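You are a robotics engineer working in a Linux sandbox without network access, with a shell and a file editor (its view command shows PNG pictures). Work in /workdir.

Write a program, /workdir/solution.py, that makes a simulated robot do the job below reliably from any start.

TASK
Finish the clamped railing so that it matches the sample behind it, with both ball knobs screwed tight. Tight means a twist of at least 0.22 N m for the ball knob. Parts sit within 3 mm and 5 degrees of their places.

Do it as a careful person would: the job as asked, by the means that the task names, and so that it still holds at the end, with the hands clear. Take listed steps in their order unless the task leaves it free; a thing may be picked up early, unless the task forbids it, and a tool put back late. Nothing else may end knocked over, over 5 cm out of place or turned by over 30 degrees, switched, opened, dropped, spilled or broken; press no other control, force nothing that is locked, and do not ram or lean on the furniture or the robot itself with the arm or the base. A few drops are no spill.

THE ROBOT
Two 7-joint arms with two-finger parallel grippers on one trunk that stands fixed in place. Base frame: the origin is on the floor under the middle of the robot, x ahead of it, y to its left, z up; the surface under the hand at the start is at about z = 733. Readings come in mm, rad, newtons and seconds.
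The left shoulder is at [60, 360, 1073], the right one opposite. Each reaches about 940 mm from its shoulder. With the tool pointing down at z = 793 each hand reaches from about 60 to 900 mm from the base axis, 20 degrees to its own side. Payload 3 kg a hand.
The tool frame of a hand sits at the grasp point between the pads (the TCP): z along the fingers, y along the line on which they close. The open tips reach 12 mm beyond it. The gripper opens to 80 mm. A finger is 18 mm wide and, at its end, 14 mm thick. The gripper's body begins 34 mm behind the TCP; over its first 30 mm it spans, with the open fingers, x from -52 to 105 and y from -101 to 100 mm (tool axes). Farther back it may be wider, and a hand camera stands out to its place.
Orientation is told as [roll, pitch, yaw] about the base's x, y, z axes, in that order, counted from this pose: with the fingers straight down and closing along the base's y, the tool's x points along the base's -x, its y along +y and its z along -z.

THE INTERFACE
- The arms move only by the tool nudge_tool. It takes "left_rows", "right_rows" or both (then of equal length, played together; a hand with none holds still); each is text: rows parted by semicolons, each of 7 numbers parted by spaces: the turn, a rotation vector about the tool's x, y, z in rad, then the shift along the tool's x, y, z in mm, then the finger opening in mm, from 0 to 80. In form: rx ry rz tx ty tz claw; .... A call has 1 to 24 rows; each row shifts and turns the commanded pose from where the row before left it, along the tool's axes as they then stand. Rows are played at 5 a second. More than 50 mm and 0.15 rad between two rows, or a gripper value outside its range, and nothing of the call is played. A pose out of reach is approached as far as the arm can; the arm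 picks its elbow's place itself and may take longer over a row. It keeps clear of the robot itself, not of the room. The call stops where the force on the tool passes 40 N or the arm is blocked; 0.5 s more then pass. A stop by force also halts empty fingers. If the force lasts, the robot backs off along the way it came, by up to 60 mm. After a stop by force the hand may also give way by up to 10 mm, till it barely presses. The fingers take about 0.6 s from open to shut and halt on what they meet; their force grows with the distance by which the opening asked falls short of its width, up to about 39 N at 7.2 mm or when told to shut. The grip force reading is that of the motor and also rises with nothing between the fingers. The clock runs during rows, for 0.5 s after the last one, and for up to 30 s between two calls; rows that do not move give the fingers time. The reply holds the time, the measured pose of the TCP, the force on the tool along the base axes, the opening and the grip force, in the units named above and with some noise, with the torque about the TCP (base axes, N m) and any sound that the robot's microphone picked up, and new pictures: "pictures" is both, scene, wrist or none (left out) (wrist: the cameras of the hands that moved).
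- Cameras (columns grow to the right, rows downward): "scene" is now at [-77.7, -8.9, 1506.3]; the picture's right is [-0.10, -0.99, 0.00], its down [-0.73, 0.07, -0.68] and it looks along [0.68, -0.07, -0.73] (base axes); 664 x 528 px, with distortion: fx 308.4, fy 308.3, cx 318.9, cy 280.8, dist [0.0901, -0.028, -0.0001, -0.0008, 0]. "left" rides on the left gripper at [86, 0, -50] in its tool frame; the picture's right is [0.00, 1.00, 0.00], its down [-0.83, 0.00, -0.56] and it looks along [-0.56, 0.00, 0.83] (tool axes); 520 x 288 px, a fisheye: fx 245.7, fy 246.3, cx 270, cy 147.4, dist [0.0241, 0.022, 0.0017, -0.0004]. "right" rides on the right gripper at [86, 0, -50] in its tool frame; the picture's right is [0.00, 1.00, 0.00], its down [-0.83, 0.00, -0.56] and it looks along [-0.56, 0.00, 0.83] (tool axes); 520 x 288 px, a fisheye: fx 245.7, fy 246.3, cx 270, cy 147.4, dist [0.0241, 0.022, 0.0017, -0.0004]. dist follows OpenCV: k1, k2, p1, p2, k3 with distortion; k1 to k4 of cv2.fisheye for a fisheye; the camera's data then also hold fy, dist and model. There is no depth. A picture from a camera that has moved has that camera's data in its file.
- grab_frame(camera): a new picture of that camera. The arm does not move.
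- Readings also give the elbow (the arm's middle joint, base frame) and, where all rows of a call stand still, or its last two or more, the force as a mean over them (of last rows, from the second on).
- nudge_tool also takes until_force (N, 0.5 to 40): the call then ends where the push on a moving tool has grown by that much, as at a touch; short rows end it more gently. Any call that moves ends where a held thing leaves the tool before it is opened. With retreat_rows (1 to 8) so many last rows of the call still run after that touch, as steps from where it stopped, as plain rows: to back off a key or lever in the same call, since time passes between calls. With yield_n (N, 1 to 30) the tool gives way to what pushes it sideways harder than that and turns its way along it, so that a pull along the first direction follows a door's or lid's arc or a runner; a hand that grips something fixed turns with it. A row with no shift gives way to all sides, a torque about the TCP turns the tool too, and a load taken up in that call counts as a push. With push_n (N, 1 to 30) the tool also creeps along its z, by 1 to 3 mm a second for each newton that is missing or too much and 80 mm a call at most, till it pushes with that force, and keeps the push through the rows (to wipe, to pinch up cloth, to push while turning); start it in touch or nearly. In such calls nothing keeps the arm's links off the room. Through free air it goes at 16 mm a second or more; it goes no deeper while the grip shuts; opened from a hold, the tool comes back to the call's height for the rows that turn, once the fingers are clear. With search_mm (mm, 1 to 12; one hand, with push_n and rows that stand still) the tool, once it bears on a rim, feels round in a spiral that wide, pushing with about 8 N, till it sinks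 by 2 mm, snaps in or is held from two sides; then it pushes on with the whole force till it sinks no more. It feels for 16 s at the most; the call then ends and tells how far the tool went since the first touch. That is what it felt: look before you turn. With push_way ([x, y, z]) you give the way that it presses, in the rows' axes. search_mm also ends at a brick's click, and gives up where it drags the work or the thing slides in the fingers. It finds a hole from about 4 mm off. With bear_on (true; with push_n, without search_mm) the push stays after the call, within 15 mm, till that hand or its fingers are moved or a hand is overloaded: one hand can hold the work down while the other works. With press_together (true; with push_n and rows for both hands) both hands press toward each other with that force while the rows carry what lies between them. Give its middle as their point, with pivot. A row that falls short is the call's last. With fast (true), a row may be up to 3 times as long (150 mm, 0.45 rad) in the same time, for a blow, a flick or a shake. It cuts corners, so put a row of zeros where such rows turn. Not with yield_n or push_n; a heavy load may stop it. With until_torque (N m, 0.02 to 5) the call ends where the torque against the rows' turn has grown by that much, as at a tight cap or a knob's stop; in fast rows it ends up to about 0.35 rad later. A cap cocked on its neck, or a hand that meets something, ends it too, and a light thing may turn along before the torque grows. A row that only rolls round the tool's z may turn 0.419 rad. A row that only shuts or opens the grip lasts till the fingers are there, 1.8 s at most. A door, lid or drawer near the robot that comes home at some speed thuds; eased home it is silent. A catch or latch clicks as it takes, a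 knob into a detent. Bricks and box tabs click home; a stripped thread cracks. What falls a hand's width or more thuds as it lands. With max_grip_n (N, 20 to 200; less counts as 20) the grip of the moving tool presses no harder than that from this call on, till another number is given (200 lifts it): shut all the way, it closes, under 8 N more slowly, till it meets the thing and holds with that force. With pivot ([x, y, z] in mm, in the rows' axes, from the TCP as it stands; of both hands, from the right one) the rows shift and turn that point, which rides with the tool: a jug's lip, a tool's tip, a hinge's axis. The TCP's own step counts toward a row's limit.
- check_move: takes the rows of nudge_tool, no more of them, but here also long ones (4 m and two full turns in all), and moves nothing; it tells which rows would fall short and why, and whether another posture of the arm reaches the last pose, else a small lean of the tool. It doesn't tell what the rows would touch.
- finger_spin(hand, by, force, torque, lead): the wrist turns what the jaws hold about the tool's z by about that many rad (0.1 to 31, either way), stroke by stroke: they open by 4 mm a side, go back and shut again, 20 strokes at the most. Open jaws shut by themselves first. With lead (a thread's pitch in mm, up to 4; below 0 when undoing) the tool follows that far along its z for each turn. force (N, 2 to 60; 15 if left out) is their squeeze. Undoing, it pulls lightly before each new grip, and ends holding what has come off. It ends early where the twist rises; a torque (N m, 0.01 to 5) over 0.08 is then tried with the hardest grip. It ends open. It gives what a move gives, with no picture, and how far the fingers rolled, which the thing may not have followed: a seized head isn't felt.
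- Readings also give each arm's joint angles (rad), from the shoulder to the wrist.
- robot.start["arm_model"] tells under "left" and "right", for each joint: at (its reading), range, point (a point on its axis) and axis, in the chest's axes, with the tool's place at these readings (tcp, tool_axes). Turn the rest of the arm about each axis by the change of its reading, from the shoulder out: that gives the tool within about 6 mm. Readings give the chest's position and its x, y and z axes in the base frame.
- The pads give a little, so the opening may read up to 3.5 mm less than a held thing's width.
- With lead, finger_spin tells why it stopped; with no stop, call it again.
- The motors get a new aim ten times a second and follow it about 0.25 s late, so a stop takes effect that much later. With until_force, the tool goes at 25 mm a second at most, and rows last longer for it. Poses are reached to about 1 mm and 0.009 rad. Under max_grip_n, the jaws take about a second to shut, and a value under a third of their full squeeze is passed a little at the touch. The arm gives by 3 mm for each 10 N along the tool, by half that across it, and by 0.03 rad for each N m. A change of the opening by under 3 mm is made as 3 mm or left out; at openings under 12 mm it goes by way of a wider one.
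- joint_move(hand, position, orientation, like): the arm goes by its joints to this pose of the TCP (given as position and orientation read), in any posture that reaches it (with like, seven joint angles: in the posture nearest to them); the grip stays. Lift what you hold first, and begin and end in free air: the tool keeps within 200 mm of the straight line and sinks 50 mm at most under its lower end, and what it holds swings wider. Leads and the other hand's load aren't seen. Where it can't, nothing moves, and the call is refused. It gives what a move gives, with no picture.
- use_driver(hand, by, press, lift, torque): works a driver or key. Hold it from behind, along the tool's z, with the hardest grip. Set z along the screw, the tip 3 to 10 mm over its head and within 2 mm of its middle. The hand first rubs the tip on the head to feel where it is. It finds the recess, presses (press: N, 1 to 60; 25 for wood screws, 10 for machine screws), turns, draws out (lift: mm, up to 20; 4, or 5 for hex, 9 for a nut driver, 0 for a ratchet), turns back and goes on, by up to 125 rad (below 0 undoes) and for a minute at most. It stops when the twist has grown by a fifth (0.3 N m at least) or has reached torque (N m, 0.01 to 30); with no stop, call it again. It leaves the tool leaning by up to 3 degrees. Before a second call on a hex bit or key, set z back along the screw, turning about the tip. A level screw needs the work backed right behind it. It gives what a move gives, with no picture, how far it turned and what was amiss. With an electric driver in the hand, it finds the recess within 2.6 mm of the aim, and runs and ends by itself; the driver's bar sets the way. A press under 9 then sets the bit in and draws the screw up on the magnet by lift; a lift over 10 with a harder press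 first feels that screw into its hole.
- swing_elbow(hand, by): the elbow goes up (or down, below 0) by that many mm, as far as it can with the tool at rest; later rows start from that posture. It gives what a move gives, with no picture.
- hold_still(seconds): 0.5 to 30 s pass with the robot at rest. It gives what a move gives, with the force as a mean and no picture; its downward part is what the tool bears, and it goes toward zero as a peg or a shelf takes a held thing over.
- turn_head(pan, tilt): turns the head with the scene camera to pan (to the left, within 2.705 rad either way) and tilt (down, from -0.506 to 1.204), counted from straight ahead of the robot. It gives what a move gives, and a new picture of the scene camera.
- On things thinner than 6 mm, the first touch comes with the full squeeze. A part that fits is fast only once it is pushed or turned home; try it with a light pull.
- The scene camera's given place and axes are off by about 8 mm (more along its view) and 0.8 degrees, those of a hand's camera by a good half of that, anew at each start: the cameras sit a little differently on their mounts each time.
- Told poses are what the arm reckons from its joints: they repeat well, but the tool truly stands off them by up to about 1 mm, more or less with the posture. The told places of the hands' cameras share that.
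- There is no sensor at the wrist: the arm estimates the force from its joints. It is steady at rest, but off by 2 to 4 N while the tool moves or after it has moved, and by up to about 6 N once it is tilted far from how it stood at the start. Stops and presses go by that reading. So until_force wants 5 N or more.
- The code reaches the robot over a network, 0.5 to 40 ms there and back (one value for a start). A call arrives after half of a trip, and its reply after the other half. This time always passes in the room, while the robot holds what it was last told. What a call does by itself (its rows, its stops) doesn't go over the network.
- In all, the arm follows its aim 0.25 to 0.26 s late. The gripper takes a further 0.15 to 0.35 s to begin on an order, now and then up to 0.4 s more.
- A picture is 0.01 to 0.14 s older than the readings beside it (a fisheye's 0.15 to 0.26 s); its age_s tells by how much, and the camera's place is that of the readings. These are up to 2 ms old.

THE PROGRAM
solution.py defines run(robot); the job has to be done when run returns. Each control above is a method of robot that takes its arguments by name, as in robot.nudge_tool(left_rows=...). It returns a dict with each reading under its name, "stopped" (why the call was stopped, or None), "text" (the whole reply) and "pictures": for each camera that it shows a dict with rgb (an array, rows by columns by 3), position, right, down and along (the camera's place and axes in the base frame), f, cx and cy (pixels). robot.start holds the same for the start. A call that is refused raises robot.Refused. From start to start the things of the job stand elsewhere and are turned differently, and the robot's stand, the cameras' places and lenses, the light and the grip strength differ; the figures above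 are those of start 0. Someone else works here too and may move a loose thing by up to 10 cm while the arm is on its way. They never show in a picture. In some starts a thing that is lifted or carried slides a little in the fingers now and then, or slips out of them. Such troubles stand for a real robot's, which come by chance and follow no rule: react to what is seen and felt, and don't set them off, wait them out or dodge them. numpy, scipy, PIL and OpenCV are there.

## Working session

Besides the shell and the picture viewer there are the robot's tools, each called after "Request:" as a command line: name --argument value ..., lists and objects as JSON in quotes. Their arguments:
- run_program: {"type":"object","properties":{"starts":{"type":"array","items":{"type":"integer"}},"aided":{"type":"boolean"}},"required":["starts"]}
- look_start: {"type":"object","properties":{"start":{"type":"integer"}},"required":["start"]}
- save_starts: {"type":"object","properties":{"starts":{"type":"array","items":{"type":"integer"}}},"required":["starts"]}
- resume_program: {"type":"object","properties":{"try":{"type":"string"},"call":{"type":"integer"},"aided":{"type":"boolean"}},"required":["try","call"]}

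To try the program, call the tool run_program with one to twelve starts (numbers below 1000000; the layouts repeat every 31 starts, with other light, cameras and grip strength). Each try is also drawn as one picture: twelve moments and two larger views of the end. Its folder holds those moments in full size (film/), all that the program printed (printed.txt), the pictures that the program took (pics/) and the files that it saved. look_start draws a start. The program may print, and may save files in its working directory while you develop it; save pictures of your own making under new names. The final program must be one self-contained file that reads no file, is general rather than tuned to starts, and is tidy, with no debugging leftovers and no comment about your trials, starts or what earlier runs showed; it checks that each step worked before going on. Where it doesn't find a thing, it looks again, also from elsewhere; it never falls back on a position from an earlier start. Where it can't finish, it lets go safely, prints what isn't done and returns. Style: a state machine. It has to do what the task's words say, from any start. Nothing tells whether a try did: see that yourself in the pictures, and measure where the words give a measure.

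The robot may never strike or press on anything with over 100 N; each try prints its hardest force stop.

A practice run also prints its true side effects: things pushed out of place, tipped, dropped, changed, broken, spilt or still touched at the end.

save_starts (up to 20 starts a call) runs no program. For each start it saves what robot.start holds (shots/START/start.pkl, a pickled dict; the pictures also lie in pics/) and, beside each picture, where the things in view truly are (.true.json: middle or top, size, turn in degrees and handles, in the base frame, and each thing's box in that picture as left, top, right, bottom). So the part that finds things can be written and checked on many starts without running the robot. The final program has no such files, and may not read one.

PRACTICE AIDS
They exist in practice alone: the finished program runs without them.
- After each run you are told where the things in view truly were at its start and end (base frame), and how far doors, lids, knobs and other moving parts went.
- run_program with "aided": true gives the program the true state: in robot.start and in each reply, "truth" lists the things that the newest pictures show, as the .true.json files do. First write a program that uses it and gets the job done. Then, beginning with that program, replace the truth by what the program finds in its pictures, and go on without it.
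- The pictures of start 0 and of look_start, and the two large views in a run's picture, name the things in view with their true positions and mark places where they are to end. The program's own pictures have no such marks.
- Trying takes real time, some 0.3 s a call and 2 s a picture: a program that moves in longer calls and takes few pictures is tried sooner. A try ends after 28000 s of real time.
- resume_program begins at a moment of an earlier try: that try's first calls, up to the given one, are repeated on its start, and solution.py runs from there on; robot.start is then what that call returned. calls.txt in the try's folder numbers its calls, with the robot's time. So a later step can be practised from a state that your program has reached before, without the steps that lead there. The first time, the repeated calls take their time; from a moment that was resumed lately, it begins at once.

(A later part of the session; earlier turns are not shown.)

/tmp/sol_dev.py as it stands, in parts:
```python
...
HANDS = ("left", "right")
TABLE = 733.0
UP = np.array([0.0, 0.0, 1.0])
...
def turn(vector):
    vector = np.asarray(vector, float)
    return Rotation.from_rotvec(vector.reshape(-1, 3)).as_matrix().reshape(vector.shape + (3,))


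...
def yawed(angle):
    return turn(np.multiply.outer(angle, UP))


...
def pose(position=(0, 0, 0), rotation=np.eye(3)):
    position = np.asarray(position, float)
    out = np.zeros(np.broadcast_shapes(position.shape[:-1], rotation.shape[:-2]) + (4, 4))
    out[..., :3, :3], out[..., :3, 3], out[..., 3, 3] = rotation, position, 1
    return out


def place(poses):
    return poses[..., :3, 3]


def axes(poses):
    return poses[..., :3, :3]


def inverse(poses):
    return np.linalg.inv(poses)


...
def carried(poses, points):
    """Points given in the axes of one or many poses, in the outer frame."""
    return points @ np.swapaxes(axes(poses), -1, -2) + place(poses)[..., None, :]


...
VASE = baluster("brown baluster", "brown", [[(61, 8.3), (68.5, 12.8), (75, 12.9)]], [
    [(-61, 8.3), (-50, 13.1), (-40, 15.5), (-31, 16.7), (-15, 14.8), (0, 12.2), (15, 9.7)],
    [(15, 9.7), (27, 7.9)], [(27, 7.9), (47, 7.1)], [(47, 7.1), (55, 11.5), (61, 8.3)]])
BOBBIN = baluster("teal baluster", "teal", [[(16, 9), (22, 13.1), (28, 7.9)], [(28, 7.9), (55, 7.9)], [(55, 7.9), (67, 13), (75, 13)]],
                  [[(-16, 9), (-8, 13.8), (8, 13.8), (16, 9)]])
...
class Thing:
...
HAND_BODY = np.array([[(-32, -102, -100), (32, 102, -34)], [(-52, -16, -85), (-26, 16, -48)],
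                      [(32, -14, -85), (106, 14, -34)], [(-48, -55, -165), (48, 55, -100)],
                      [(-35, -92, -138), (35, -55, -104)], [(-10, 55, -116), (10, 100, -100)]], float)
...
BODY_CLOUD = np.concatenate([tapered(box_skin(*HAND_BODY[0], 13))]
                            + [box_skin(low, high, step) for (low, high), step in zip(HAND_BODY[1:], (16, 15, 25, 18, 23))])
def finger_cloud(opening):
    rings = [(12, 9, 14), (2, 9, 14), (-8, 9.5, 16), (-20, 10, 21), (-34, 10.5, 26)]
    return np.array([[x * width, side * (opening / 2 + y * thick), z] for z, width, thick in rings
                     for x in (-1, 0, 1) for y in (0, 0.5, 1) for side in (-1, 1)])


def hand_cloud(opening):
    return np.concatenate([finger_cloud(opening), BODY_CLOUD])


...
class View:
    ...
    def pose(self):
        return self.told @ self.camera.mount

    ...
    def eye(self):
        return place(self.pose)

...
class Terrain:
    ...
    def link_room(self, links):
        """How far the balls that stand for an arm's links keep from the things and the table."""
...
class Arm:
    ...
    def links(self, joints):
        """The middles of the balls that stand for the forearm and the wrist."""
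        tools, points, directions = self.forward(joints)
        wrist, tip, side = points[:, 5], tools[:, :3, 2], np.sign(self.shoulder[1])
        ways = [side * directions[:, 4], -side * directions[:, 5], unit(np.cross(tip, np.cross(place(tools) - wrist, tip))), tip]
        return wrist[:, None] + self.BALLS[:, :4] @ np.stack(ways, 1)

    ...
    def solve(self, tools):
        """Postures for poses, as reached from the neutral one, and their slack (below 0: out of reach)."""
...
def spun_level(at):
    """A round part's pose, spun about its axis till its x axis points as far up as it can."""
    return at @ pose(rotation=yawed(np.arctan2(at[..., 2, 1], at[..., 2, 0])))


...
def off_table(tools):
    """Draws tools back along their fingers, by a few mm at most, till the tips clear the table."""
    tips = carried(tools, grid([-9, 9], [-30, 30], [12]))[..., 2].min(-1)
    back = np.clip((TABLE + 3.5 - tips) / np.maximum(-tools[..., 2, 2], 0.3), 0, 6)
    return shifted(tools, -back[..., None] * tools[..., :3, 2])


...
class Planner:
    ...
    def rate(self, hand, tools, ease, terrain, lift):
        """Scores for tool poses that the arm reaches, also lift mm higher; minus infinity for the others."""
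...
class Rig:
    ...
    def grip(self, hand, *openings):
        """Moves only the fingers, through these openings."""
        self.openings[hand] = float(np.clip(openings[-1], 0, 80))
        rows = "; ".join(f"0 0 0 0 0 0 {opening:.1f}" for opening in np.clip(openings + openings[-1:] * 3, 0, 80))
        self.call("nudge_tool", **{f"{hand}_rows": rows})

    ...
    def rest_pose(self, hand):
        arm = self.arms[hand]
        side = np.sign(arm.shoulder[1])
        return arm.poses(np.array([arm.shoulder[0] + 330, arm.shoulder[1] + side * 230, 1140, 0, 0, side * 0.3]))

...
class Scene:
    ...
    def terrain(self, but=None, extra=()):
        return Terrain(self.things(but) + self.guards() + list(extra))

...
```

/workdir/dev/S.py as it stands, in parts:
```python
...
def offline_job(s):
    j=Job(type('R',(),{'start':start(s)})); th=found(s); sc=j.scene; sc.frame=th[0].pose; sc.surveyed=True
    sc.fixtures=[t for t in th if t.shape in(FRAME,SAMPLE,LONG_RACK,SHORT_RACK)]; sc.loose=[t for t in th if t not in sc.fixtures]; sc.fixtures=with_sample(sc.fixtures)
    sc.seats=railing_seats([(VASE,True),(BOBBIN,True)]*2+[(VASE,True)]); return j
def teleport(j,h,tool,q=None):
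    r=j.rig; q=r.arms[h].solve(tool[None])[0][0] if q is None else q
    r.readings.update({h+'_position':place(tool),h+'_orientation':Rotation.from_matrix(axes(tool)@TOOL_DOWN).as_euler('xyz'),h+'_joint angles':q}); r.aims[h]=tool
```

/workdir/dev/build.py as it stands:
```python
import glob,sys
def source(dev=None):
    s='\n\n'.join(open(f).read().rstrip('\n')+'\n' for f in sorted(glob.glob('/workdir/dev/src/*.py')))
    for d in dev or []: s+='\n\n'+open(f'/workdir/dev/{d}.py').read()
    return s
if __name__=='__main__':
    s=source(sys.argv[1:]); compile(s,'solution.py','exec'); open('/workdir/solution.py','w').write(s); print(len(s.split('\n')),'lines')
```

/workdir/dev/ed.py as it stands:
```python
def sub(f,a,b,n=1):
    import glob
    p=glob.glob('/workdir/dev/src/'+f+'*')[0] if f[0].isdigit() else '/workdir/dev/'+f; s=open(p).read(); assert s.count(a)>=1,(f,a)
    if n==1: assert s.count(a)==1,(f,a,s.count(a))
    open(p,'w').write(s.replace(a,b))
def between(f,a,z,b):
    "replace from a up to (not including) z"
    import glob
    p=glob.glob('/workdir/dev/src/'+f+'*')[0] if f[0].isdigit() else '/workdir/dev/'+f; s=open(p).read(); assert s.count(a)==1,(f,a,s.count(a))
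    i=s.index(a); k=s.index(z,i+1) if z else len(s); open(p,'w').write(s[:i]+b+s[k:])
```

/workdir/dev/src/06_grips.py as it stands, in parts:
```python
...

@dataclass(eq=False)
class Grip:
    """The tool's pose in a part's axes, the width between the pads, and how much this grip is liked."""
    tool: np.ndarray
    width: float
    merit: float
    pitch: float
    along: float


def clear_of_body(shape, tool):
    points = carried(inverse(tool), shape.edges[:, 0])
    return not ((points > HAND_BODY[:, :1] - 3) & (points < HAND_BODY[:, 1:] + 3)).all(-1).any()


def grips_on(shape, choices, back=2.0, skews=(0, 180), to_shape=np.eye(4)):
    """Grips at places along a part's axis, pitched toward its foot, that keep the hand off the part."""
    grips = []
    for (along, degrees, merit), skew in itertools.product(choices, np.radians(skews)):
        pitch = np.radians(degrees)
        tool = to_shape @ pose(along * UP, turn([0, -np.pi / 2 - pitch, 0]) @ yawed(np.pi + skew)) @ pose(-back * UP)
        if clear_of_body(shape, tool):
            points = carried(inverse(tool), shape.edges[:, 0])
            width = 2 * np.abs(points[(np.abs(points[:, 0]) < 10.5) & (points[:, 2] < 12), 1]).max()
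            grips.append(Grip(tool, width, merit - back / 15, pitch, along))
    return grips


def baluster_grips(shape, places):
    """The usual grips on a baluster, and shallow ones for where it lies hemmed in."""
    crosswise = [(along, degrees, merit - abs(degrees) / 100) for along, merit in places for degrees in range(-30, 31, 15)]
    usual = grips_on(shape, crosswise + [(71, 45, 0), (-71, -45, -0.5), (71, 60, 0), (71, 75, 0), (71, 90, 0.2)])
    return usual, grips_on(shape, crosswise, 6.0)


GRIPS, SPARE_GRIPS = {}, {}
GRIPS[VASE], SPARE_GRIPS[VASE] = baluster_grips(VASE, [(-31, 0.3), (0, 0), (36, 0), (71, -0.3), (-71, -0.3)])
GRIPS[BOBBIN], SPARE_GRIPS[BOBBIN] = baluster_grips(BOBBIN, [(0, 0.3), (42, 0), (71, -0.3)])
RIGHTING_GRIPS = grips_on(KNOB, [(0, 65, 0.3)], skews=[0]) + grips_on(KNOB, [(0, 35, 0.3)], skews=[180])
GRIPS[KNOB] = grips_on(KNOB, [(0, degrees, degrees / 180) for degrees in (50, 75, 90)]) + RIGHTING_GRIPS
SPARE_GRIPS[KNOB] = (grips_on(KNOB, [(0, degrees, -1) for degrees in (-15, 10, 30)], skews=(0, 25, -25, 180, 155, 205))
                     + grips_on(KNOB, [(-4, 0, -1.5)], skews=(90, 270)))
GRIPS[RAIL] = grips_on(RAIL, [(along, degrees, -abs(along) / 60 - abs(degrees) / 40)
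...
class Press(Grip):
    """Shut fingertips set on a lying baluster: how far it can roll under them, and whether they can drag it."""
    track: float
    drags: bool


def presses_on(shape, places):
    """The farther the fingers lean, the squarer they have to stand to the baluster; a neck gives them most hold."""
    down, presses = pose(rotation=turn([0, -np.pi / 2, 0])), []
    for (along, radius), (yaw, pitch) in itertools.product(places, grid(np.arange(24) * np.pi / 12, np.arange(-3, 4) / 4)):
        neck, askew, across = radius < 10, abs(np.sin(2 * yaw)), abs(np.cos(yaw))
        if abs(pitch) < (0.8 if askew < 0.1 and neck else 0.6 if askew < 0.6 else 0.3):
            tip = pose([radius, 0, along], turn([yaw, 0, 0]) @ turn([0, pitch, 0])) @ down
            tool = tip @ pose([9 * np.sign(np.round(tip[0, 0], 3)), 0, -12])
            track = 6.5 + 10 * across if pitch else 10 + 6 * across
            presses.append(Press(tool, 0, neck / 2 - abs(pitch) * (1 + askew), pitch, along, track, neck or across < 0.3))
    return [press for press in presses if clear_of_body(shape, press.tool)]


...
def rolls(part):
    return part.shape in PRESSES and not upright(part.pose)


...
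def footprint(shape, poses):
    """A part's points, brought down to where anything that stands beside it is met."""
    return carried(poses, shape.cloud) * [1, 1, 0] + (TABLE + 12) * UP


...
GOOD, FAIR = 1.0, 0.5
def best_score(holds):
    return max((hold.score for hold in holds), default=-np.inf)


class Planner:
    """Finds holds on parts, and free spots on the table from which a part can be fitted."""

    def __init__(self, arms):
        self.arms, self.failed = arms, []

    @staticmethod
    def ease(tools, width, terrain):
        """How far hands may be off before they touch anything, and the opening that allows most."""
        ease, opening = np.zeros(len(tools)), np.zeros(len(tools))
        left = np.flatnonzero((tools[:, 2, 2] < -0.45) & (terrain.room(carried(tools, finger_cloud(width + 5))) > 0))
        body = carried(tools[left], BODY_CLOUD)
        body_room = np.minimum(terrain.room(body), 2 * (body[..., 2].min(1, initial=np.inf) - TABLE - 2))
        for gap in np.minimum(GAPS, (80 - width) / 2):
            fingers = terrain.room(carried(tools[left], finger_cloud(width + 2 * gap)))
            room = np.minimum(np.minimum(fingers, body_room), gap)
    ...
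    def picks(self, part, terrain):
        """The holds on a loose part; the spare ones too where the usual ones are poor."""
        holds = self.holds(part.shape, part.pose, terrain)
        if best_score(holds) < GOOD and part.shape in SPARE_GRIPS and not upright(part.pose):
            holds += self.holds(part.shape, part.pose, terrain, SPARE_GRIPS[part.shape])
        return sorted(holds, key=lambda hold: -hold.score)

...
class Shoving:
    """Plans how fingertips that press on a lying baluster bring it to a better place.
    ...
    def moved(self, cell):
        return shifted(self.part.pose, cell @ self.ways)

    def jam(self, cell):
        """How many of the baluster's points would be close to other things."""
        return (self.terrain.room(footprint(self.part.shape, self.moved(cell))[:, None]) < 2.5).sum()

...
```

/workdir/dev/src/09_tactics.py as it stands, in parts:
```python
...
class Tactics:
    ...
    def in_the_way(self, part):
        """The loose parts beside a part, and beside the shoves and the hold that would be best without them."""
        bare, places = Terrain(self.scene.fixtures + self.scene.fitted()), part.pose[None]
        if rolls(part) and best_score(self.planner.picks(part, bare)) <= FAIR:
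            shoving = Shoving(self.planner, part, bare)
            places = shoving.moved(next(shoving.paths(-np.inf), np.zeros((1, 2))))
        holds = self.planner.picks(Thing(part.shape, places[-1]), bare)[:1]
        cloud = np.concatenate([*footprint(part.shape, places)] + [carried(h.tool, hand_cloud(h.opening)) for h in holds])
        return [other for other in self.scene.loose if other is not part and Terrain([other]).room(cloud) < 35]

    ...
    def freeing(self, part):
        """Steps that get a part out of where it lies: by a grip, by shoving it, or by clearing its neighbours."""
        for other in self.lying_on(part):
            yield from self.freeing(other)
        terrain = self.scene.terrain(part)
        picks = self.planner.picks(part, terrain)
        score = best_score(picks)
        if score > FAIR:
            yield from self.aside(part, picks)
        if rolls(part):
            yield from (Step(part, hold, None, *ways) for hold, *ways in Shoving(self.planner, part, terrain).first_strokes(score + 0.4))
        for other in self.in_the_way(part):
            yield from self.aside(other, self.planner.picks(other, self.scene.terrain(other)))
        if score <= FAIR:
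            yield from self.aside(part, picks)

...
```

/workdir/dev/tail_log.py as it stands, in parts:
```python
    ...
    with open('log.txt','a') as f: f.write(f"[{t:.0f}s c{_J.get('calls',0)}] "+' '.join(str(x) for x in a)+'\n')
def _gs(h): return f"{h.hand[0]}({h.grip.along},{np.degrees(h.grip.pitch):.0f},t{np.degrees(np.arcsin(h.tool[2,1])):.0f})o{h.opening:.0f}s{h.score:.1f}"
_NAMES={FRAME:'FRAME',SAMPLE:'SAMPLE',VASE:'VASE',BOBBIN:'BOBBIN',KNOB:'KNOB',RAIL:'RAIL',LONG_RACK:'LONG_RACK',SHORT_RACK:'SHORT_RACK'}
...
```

```bash
cd /workdir/dev; export OMP_NUM_THREADS=1 OPENBLAS_NUM_THREADS=1; cat > t43.py <<'E'
from S import *
s=int(sys.argv[1]); j=offline_job(s); sc=j.scene; P=j.planner
part=max((p for p in sc.loose if p.shape is VASE),key=lambda p:p.pose[0,3]+(p.pose[1,3]<0)*100*(s==1)); print(place(part.pose),part.pose[:3,2]); sc.loose=[p for p in sc.loose if p is part or p.shape is BOBBIN]
ter=sc.terrain(part); down=pose(rotation=turn([0,-np.pi/2,0]))
for al,r in((-61,8.5),(-31,17),(0,12.3),(37,7.5),(61,9)):
    print('along',al,'yaw 0..345')
    for p in(0,.25,.5,.75,1):
        T=[]
        for y in np.arange(24)*np.pi/12:
            tip=pose([r,0,al],turn([y,0,0])@turn([0,p,0]))@down; T.append(spun_level(part.pose)@tip@pose([9*np.sign(np.round(tip[0,0],3)),0,-12]))
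        T=np.array(T); line=''
        for T2 in (T,T@pose(rotation=yawed(np.pi))):
            room=ter.room(carried(T2,hand_cloud(0))); 
            sc_=np.array([P.rate(h,T2,np.minimum(room,12)*(room>1),ter,35) for h in HANDS])
            line+=''.join('.' if sc_[:,k].max()==-np.inf else ('LR' if sc_[:,k].max()>.5 else 'lr')[sc_[:,k].argmax()] for k in range(24))+' | '
        print(p,line,sep='\t')
E
python3 t43.py 1; python3 t43.py 8
```

```text
[799.44 -90.37 748.64] [-0.45 -0.89 -0.04]
along -61 yaw 0..345
0	........................ | ........................ | 
0.25	........................ | ........................ | 
0.5	........................ | ........................ | 
0.75	........................ | ........................ | 
1	.......RLl.............. | ........................ | 
along -31 yaw 0..345
0	........................ | ........................ | 
0.25	........................ | .......RR............... | 
0.5	........................ | ........................ | 
0.75	......RLL............... | ........................ | 
1	......Rr................ | ........................ | 
along 0 yaw 0..345
0	........................ | ........................ | 
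0.25	........................ | ........................ | 
0.5	.....r.................. | ........................ | 
0.75	.....R..l............... | ........................ | 
1	.....R.................. | ........................ | 
along 37 yaw 0..345
0	........................ | ........................ | 
0.25	........................ | ........................ | 
0.5	........................ | ........................ | 
0.75	........................ | ........................ | 
1	........................ | ........................ | 
along 61 yaw 0..345
0	........................ | ........................ | 
0.25	........................ | ........................ | 
0.5	........................ | ........................ | 
0.75	........................ | ........................ | 
1	........................ | ........................ | 
[848.42 -31.61 748.9 ] [ 0.89 -0.46 -0.04]
along -61 yaw 0..345
0	........................ | ........................ | 
0.25	........................ | ........................ | 
0.5	....................LL.. | ....................LL.. | 
0.75	....................LL.. | ........................ | 
1	....................lL.r | ........................ | 
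along -31 yaw 0..345
0	........................ | ........................ | 
0.25	........................ | ........................ | 
0.5	........................ | ........................ | 
0.75	.....................L.. | ........................ | 
1	.....................L.. | ........................ | 
along 0 yaw 0..345
0	........................ | ........................ | 
0.25	........................ | ........................ | 
0.5	........................ | ........................ | 
0.75	........................ | ........................ | 
1	........................ | ........................ | 
along 37 yaw 0..345
0	........................ | ........................ | 
0.25	........................ | ........................ | 
0.5	........................ | ........................ | 
0.75	........................ | ........................ | 
1	........................ | ........................ | 
along 61 yaw 0..345
0	........................ | ........................ | 
0.25	........................ | ........................ | 
0.5	........................ | ........................ | 
0.75	........................ | ........................ | 
1	........................ | ........................ | 
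```

```bash
cd /workdir/dev; export OMP_NUM_THREADS=1 OPENBLAS_NUM_THREADS=1; cat > t44.py <<'E'
from S import *
rng=np.random.default_rng(0)
prof=VASE.edges[:,0]; zs=np.arange(-89,90); R=np.array([np.hypot(*prof[np.abs(prof[:,2]-z)<2.1][:,:2].T).max(initial=0) for z in zs])
for s in map(int,sys.argv[1:]):
    j=offline_job(s); sc=j.scene; P=j.planner
    part=max((p for p in sc.loose if p.shape is VASE),key=lambda p:p.pose[0,3]+(p.pose[1,3]<0)*100*(s==1)); sc.loose=[p for p in sc.loose if p is part or p.shape is BOBBIN]
    ter=sc.terrain(part); out=[]; cnt=np.zeros(4,int)
    for b in range(30):
        N=6000; al=rng.uniform(-88,88,N); pi=rng.uniform(-1.1,1.1,N); ti=rng.uniform(-.55,.55,N); bk=rng.uniform(2,8,N); sk=rng.uniform(-.6,.6,N)*(b%2); fl=rng.integers(0,2,N)*np.pi
        z=0*al
        T=spun_level(part.pose)@pose(np.stack([z,z,al],1),yawed(ti)@turn(np.stack([sk,z,z],1))@turn(np.stack([z,-np.pi/2-pi,z],1))@yawed(np.pi+fl))@pose(np.stack([z,z,-bk],1))
        T=off_table(T); T=T[T[:,2,2]<-.4] if 0 else T
        pts=carried(inverse(T)@part.pose,VASE.skin); m=(np.abs(pts[...,0])<10.5)&(pts[...,2]<12); w=(np.abs(pts[...,1])*m).max(1)
        F=finger_cloud(0)[None]+np.sign(finger_cloud(1)[:,1])[None,:,None]*(w[:,None,None]+2)*np.array([0,1,0])
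        Fw=F@np.swapaxes(axes(T),1,2)+place(T)[:,None]; fr=np.minimum(ter.room(Fw),Fw[...,2].min(1)-TABLE); k=np.flatnonzero(fr>=1); cnt[0]+=len(k)
        B=carried(T[k],BODY_CLOUD); br=np.minimum(ter.room(B),B[...,2].min(1)-TABLE); ok=br>=1; k=k[ok]; br=br[ok]; cnt[1]+=len(k)
        ok=np.array([not((pts[i]>HAND_BODY[:,:1]-2)&(pts[i]<HAND_BODY[:,1:]+2)).all(-1).any() for i in k],bool); k=k[ok]; br=br[ok]
        if not len(k): continue
        for h in HANDS:
            arm=P.arms[h]; q,sl=arm.solve(T[k]); lr=ter.link_room(arm.links(q))
            for i,b_,s_,l_ in zip(k,br,sl,lr):
                if s_>0.02 and l_>0: out.append((min(fr[i],b_,l_/2)-abs(sk[i])*.01,abs(sk[i])>0,f'{h[0]} along {al[i]:.0f} pitch {np.degrees(pi[i]):.0f} tilt {np.degrees(ti[i]):.0f} back {bk[i]:.0f} skew {np.degrees(sk[i]):.0f} flip {fl[i]:.0f} fing {fr[i]:.1f} body {b_:.1f} slack {s_:.2f} link {l_:.0f}'))
    print(s,cnt,len(out))
    for q in(0,1):
        for o in sorted([o for o in out if o[1]==q],reverse=True)[:6]: print('  ',o[2])
E
(python3 t44.py 1 8 > /tmp/o1 2>&1 &); python3 t44.py 25 27; sleep 20; cat /tmp/o1
```

```text
25 [40375     8     0     0] 0
27 [56999     3     0     0] 2
   l along -87 pitch -1 tilt 11 back 6 skew -3 flip 0 fing 1.0 body 1.0 slack 0.57 link 8
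   l along -24 pitch -3 tilt 5 back 7 skew 34 flip 0 fing 1.0 body 1.0 slack 0.14 link 41
1 [50873   384     0     0] 30
   r along -7 pitch -8 tilt 11 back 8 skew -32 flip 3 fing 6.1 body 7.0 slack 0.22 link 24
   r along 3 pitch -9 tilt 9 back 7 skew -26 flip 3 fing 5.8 body 4.0 slack 0.18 link 20
   r along 8 pitch -12 tilt 9 back 6 skew -29 flip 3 fing 4.7 body 4.0 slack 0.09 link 22
   r along -19 pitch -1 tilt 11 back 7 skew -29 flip 3 fing 4.9 body 4.0 slack 0.39 link 15
   r along -23 pitch 1 tilt 9 back 5 skew -31 flip 3 fing 4.4 body 4.0 slack 0.33 link 14
   r along -15 pitch -3 tilt 10 back 5 skew -32 flip 3 fing 4.2 body 4.0 slack 0.29 link 17
8 [95048 33145     0     0] 388
   l along -87 pitch -11 tilt -30 back 6 skew 0 flip 0 fing 2.5 body 2.5 slack 0.35 link 75
   r along -88 pitch -47 tilt -3 back 6 skew -0 flip 3 fing 1.0 body 1.0 slack 0.51 link 70
   r along -86 pitch -50 tilt 17 back 7 skew -0 flip 3 fing 4.0 body 1.0 slack 0.50 link 53
   r along -86 pitch -48 tilt 19 back 7 skew -0 flip 3 fing 5.9 body 1.0 slack 0.50 link 52
   r along -86 pitch -46 tilt 1 back 8 skew -0 flip 3 fing 4.0 body 1.0 slack 0.53 link 71
   r along -86 pitch -45 tilt -0 back 8 skew 0 flip 3 fing 4.0 body 1.0 slack 0.53 link 72
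   r along -78 pitch -19 tilt 4 back 6 skew -28 flip 3 fing 7.0 body 7.0 slack 0.07 link 29
   l along -72 pitch -17 tilt -4 back 6 skew -31 flip 0 fing 7.0 body 7.0 slack 0.38 link 43
   r along -83 pitch -17 tilt 5 back 6 skew -32 flip 0 fing 7.0 body 7.0 slack 0.12 link 26
   l along -83 pitch -17 tilt 5 back 6 skew -32 flip 0 fing 7.0 body 7.0 slack 0.51 link 37
   l along -75 pitch -14 tilt -5 back 3 skew -32 flip 0 fing 4.0 body 7.0 slack 0.33 link 41
   r along -87 pitch -44 tilt 18 back 7 skew -9 flip 3 fing 4.0 body 4.0 slack 0.56 link 61
```

```bash
cd /workdir/dev; export OMP_NUM_THREADS=1 OPENBLAS_NUM_THREADS=1; python3 - <<'E'
from ed import *
between('06','@dataclass(eq=False)\nclass Grip:','def clear_of_body','''@dataclass(eq=False)
class Grip:
    """The tool's pose in a part's axes, the width between the pads, and how much this grip is liked."""
    tool: np.ndarray
    width: float
    merit: float
    pitch: float
    along: float
    skew: float = 0.0


def skewing(along, skew):
    """A turn of a lying part about the upright through a place on its axis."""
    return pose(along * UP, turn([skew, 0, 0])) @ pose(-along * UP)


''')
between('06','def grips_on(','def baluster_grips','''def grips_on(shape, choices, back=2.0, rolls=(0, 180), skews=(0,), to_shape=np.eye(4)):
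    """Grips at places along a part's axis, pitched toward its foot, that keep the hand off the part."""
    grips = []
    for (along, degrees, merit), roll, skew in itertools.product(choices, np.radians(rolls), np.radians(skews)):
        pitch = np.radians(degrees)
        square = pose(along * UP, turn([0, -np.pi / 2 - pitch, 0]) @ yawed(np.pi + roll)) @ pose(-back * UP)
        tool = to_shape @ skewing(along, skew) @ square
        if clear_of_body(shape, tool):
            points = carried(inverse(tool), shape.edges[:, 0])
            width = 2 * np.abs(points[(np.abs(points[:, 0]) < 10.5) & (points[:, 2] < 12), 1]).max()
            grips.append(Grip(tool, width, merit - back / 15 - abs(skew), pitch, along, skew))
    return grips


''')
between('06','def baluster_grips','RIGHTING_GRIPS','''def baluster_grips(shape, places):
    """The usual grips on a baluster; for where it lies hemmed in, shallow ones and skew ones that turn it as they shut."""
    crosswise = [(along, degrees, merit - abs(degrees) / 100) for along, merit in places for degrees in range(-30, 31, 15)]
    usual = grips_on(shape, crosswise + [(71, 45, 0), (-71, -45, -0.5), (71, 60, 0), (71, 75, 0), (71, 90, 0.2)])
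    steep = [choice for choice in crosswise if abs(choice[1]) < 20]
    return usual, grips_on(shape, crosswise, 6.0), grips_on(shape, steep, 5.0, skews=(-32, -20, 20, 32))


GRIPS, SPARE_GRIPS, SKEW_GRIPS = {}, {}, {}
for kind, spots in ((VASE, [(-31, 0.3), (0, 0), (36, 0), (71, -0.3), (-71, -0.3)]), (BOBBIN, [(0, 0.3), (42, 0), (71, -0.3)])):
    GRIPS[kind], SPARE_GRIPS[kind], SKEW_GRIPS[kind] = baluster_grips(kind, spots)
''') if 0 else None
s=open('src/06_grips.py').read(); i=s.index('def baluster_grips'); k=s.index('RIGHTING_GRIPS =')
s=s[:i]+'''def baluster_grips(shape, places):
    """The usual grips on a baluster; for where it lies hemmed in, shallow ones and skew ones that turn it as they shut."""
    crosswise = [(along, degrees, merit - abs(degrees) / 100) for along, merit in places for degrees in range(-30, 31, 15)]
    usual = grips_on(shape, crosswise + [(71, 45, 0), (-71, -45, -0.5), (71, 60, 0), (71, 75, 0), (71, 90, 0.2)])
    steep = [choice for choice in crosswise if abs(choice[1]) < 20]
    return usual, grips_on(shape, crosswise, 6.0), grips_on(shape, steep, 5.0, skews=(-32, -20, 20, 32))


GRIPS, SPARE_GRIPS, SKEW_GRIPS = {}, {}, {}
GRIPS[VASE], SPARE_GRIPS[VASE], SKEW_GRIPS[VASE] = baluster_grips(VASE, [(-31, 0.3), (0, 0), (36, 0), (71, -0.3), (-71, -0.3)])
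GRIPS[BOBBIN], SPARE_GRIPS[BOBBIN], SKEW_GRIPS[BOBBIN] = baluster_grips(BOBBIN, [(0, 0.3), (42, 0), (71, -0.3)])
'''+s[k:]
s=s.replace("skews=[0])","rolls=[0])").replace("skews=[180])","rolls=[180])").replace("skews=(0, 25, -25,","rolls=(0, 25, -25,").replace("skews=(90, 270)","rolls=(90, 270)")
s=s.replace("    track: float\n    drags: bool","    track: float = 0.0\n    drags: bool = False").replace("pitch, along, track, neck or","pitch, along, 0, track, neck or")
open('src/06_grips.py','w').write(s)
sub('06','''    @staticmethod
    def free_spots(''','''    def all_picks(self, part, terrain):
        """The picks on a loose part; where they are poor, also skew ones with room for the part to turn square."""
        holds = self.picks(part, terrain)
        if best_score(holds) <= FAIR and rolls(part):
            holds += [hold for hold in self.holds(part.shape, part.pose, terrain, SKEW_GRIPS[part.shape])
                      if terrain.room(footprint(part.shape, hold.part_pose @ skewing(hold.grip.along, hold.grip.skew)))]
        return sorted(holds, key=lambda hold: -hold.score)

    @staticmethod
    def free_spots(''')
sub('09',"picks = self.planner.picks(part, terrain)\n        score","picks = self.planner.all_picks(part, terrain)\n        score")
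sub('09',"if rolls(part) and best_score(self.planner.picks(part, bare)) <= FAIR:","if rolls(part) and best_score(self.planner.all_picks(part, bare)) <= FAIR:")
sub('09',"holds = self.planner.picks(Thing(part.shape, places[-1]), bare)[:1]","holds = self.planner.all_picks(Thing(part.shape, places[-1]), bare)[:1]")
sub('S.py',"""t{np.degrees(np.arcsin(h.tool[2,1])):.0f})o""","""t{np.degrees(np.arcsin(h.tool[2,1])):.0f}{',k%.0f'%np.degrees(h.grip.skew) if h.grip.skew else ''})o""")
sub('tail_log.py',"""t{np.degrees(np.arcsin(h.tool[2,1])):.0f})o""","""t{np.degrees(np.arcsin(h.tool[2,1])):.0f}{',k%.0f'%np.degrees(h.grip.skew) if h.grip.skew else ''})o""")
E
grep -n "rolls" src/06_grips.py | head; (timeout 560 python3 t18.py 27 1 > /tmp/o1 2>&1 &) ; timeout 560 python3 t18.py 8 25; sleep 5; cat /tmp/o1
```

```text
24:def grips_on(shape, choices, back=2.0, rolls=(0, 180), skews=(0,), to_shape=np.eye(4)):
27:    for (along, degrees, merit), roll, skew in itertools.product(choices, np.radians(rolls), np.radians(skews)):
49:RIGHTING_GRIPS = grips_on(KNOB, [(0, 65, 0.3)], rolls=[0]) + grips_on(KNOB, [(0, 35, 0.3)], rolls=[180])
51:SPARE_GRIPS[KNOB] = (grips_on(KNOB, [(0, degrees, -1) for degrees in (-15, 10, 30)], rolls=(0, 25, -25, 180, 155, 205))
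52:                     + grips_on(KNOB, [(-4, 0, -1.5)], rolls=(90, 270)))
95:def rolls(part):
219:        if best_score(holds) <= FAIR and rolls(part):
264:    The baluster slides lengthwise with them, and rolls crosswise by half of their way.
8 brr_ brr_ brl_ brl(-71,-15,t-1,k-32)o52s-0.2_ brr> brr> brr> ter> ter> tor> bar> bar> DONE 29s
25 tor_ SHOVE[ 6. -1.]brr(37,29,t-2)o0s1.4 SHOVE[  1. -25.]brr(37,29,t-2)o0s1.9 SHOVE[  3. -13.]brr(37,29,t-2)o0s1.6 SHOVE[  3. -13.]brr(37,29,t-2)o0s1.1 SHOVE[ -5. -48.]brr(37,29,t-2)o0s1.3 brr(36,0,t-12)o21s-0.7_ brr> brl_ brr> brr_ brl> ter> ter> tor> bar> bar_ bal> DONE 114s
```

```bash
cd /workdir/dev; export OMP_NUM_THREADS=1 OPENBLAS_NUM_THREADS=1; sed -i 's/rolls=/turns=/g; s/np.radians(rolls)/np.radians(turns)/; s/merit), roll, skew/merit), spin, skew/; s/yawed(np.pi + roll)/yawed(np.pi + spin)/' src/06_grips.py; cat > t37.py <<'E'
from S import *
s=int(sys.argv[1]); j=offline_job(s); sc,rig=j.scene,j.rig
for h in HANDS: teleport(j,h,rig.rest_pose(h))
part=max([t for t in sc.loose if t.shape is VASE],key=lambda t:t.pose[0,3]); sc.loose=[t for t in sc.loose if t is part or t.shape is BOBBIN]; T=sc.terrain(part)
S_=Shoving(j.planner,part,T); print(place(part.pose),S_.ways)
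f=lambda p:(str(int(np.clip(p*2+4,0,9))) if p>-9 else 'x')
for r in range(int(sys.argv[2]),int(sys.argv[3])):
    line=''
    for d in range(int(sys.argv[4]),int(sys.argv[5]),2):
        if S_.jam((d,r))>S_.jam((0,0)): line+=' .   '; continue
        k=best_score(j.planner.picks(Thing(VASE,S_.moved((d,r))),T))
        line+=''.join(f(S_.along(np.array([(d,r),(d+a,r+b)]))[1].max()) for a,b in((1,0),(0,-1)))+('/'+f(k)+' ' if k>-9 else '   ')
    print(f'{r:3d}',line)
E
python3 t37.py 25 -14 4 -4 32; cat /tmp/o1
```

```text
[855.2  -21.93 748.61] [[ -2.66 -11.7    0.  ]
 [ -5.85   1.33   0.  ]]
-14  .    .    .    .    .    .    .    .    .    .    .   xx   xx   xx    .    .    .    .   
-13  .    .    .    .    .    .    .    .    .    .   xx   xx   xx   xx    .    .    .    .   
-12  .    .    .    .    .    .    .    .    .   xx   xx   xx   xx   xx    .    .    .    .   
-11  .    .    .    .    .    .    .    .   xx   xx   xx   xx   xx   xx    .    .    .    .   
-10  .    .    .    .    .    .    .   xx   xx   xx   xx   xx   xx   xx    .    .    .    .   
 -9  .    .    .    .    .    .   xx   xx   xx   3x   xx   xx   xx   xx    .    .    .    .   
 -8  .    .    .    .    .   xx   3x   xx   xx   xx   xx   xx   xx   xx    .    .    .    .   
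 -7  .    .    .    .   xx   xx   4x   xx   5x   x4   xx   xx   xx   xx    .    .    .    .   
 -6  .    .    .   xx   xx   6x   55   xx   6x   x6   xx    .   xx    .    .    .    .    .   
 -5  .    .   xx   xx   6x   75   66/2 5x   76   x5    .    .    .    .    .    .    .    .   
 -4  .   xx   xx   4x   74   86/1 56   64   77    .    .    .    .    .    .    .    .    .   
 -3 xx   xx   4x   7x   86   87   66   76    .    .    .    .    .    .    .    .    .    .   
 -2 xx   xx   6x   85   87   87   76    .    .    .    .    .    .    .    .    .    .    .   
 -1 xx   xx   75   87   87   87    .    .    .    .    .    .    .    .    .    .    .    .   
  0 xx   xx   76   87   77    .    .    .    .    .    .    .    .    .    .    .    .    .   
  1 xx   xx   76   76    .    .    .    .    .    .    .    .    .    .    .    .    .    .   
  2 xx   xx   75    .    .    .    .    .    .    .    .    .    .    .    .    .    .    .   
  3 xx    .    .    .    .    .    .    .    .    .    .    .    .    .    .    .    .    .   
```

```bash
cd /workdir/dev; export OMP_NUM_THREADS=1 OPENBLAS_NUM_THREADS=1; sed -e 's/al=rng.uniform(-88,88,N); pi=rng.uniform(-1.1,1.1,N); ti=rng.uniform(-.55,.55,N); bk=rng.uniform(2,8,N); sk=rng.uniform(-.6,.6,N)\*(b%2)/al=rng.uniform(0,60,N); pi=rng.uniform(-.2,.2,N); ti=rng.uniform(.1,.3,N)*rng.choice([-1,1],N); bk=rng.uniform(4,9,N); sk=rng.uniform(-.6,.6,N)*(b%2)/' -e 's/if s_>0.02 and l_>0/if 1/' -e 's/min(fr\[i\],b_,l_\/2)/min(fr[i],b_,l_\/2,s_*50)/' t44.py > t45.py; python3 t45.py 25 27; cat /tmp/o1; pgrep -f t18
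```

```text
25 [66622   623     0     0] 1246
   r along 44 pitch -7 tilt 7 back 9 skew -0 flip 3 fing 1.0 body 1.0 slack -1.00 link 75
   r along 44 pitch -3 tilt 6 back 7 skew 0 flip 3 fing 1.0 body 1.0 slack -1.00 link 75
   r along 44 pitch -0 tilt 6 back 7 skew 0 flip 3 fing 1.0 body 1.0 slack -1.00 link 75
   r along 43 pitch 0 tilt 6 back 9 skew 0 flip 3 fing 1.0 body 1.0 slack -1.00 link 75
   r along 43 pitch -6 tilt 7 back 8 skew 0 flip 0 fing 1.0 body 1.0 slack -1.00 link 75
   r along 43 pitch -5 tilt 7 back 7 skew 0 flip 3 fing 1.0 body 1.0 slack -1.00 link 75
   r along 37 pitch 7 tilt 7 back 8 skew -0 flip 0 fing 1.0 body 1.0 slack -1.00 link 74
   l along 37 pitch 7 tilt 7 back 8 skew -0 flip 0 fing 1.0 body 1.0 slack -1.00 link 52
   r along 41 pitch -1 tilt 7 back 8 skew 0 flip 0 fing 1.0 body 1.0 slack -1.00 link 73
   l along 41 pitch -1 tilt 7 back 8 skew 0 flip 0 fing 1.0 body 1.0 slack -1.00 link 40
   r along 26 pitch 1 tilt 9 back 9 skew 0 flip 3 fing 1.0 body 1.0 slack -1.00 link 70
   l along 26 pitch 1 tilt 9 back 9 skew 0 flip 3 fing 1.0 body 1.0 slack -1.00 link 34
27 [149675      3      0      0] 6
   l along 12 pitch -10 tilt 7 back 8 skew 32 flip 3 fing 1.0 body 1.0 slack 0.11 link 55
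   l along 8 pitch -6 tilt 8 back 7 skew 33 flip 0 fing 1.0 body 1.0 slack 0.12 link 61
   l along 11 pitch -11 tilt 6 back 6 skew 34 flip 3 fing 1.0 body 1.0 slack 0.12 link 52
   r along 12 pitch -10 tilt 7 back 8 skew 32 flip 3 fing 1.0 body 1.0 slack -1.00 link 79
   r along 8 pitch -6 tilt 8 back 7 skew 33 flip 0 fing 1.0 body 1.0 slack -1.00 link 77
   r along 11 pitch -11 tilt 6 back 6 skew 34 flip 3 fing 1.0 body 1.0 slack -1.00 link 82
7586
7588
```

```bash
cd /workdir; ls; ls dev dev/src; wc -l dev/src/*; cat /tmp/o1; ps aux | grep t18 | head
```

```text
dev
pics
runs
shots
solution.py
start0
dev:
S.py
a.png
b.png
build.py
cam0.py
col.py
col2.py
d0.npy
ed.py
kin0.py
lg.sh
lib0.py
m0.png
m1.png
m1.py
mont.py
rs.py
sb.sh
src
t1.py
t10.py
t11.py
t12.py
t13.py
t14.py
t15.py
t16.py
t17.py
t18.py
t19.py
t2.py
t20.py
t21.py
t22.py
t23.py
t24.py
t25.py
t26.py
t27.py
t28.py
t29.py
t3.py
t30.py
t31.py
t32.py
t33.py
t34.py
t35.py
t36.py
t37.py
t38.py
t39.py
t4.py
t40.py
t41.py
t42.py
t43.py
t44.py
t45.py
t5.py
t6.py
t7.py
t8.py
t9.py
tail_collect.py
tail_drag.py
tail_hand.py
tail_log.py
tail_probe.py
tail_state.py
tail_survey.py
tile.py

dev/src:
01_base.py
02_shapes.py
03_view.py
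04_find.py
05_arm.py
06_grips.py
07_rig.py
08_scene.py
09_tactics.py
10_job.py
    97 dev/src/01_base.py
   213 dev/src/02_shapes.py
   265 dev/src/03_view.py
   211 dev/src/04_find.py
   204 dev/src/05_arm.py
   336 dev/src/06_grips.py
   194 dev/src/07_rig.py
   167 dev/src/08_scene.py
   113 dev/src/09_tactics.py
   385 dev/src/10_job.py
  2185 total
agent     7586  0.0  0.0   7696  3244 ?        S    03:42   0:00 timeout 560 python3 t18.py 27 1
agent     7649  0.0  0.0   4320  2648 ?        S    03:47   0:00 grep t18
```

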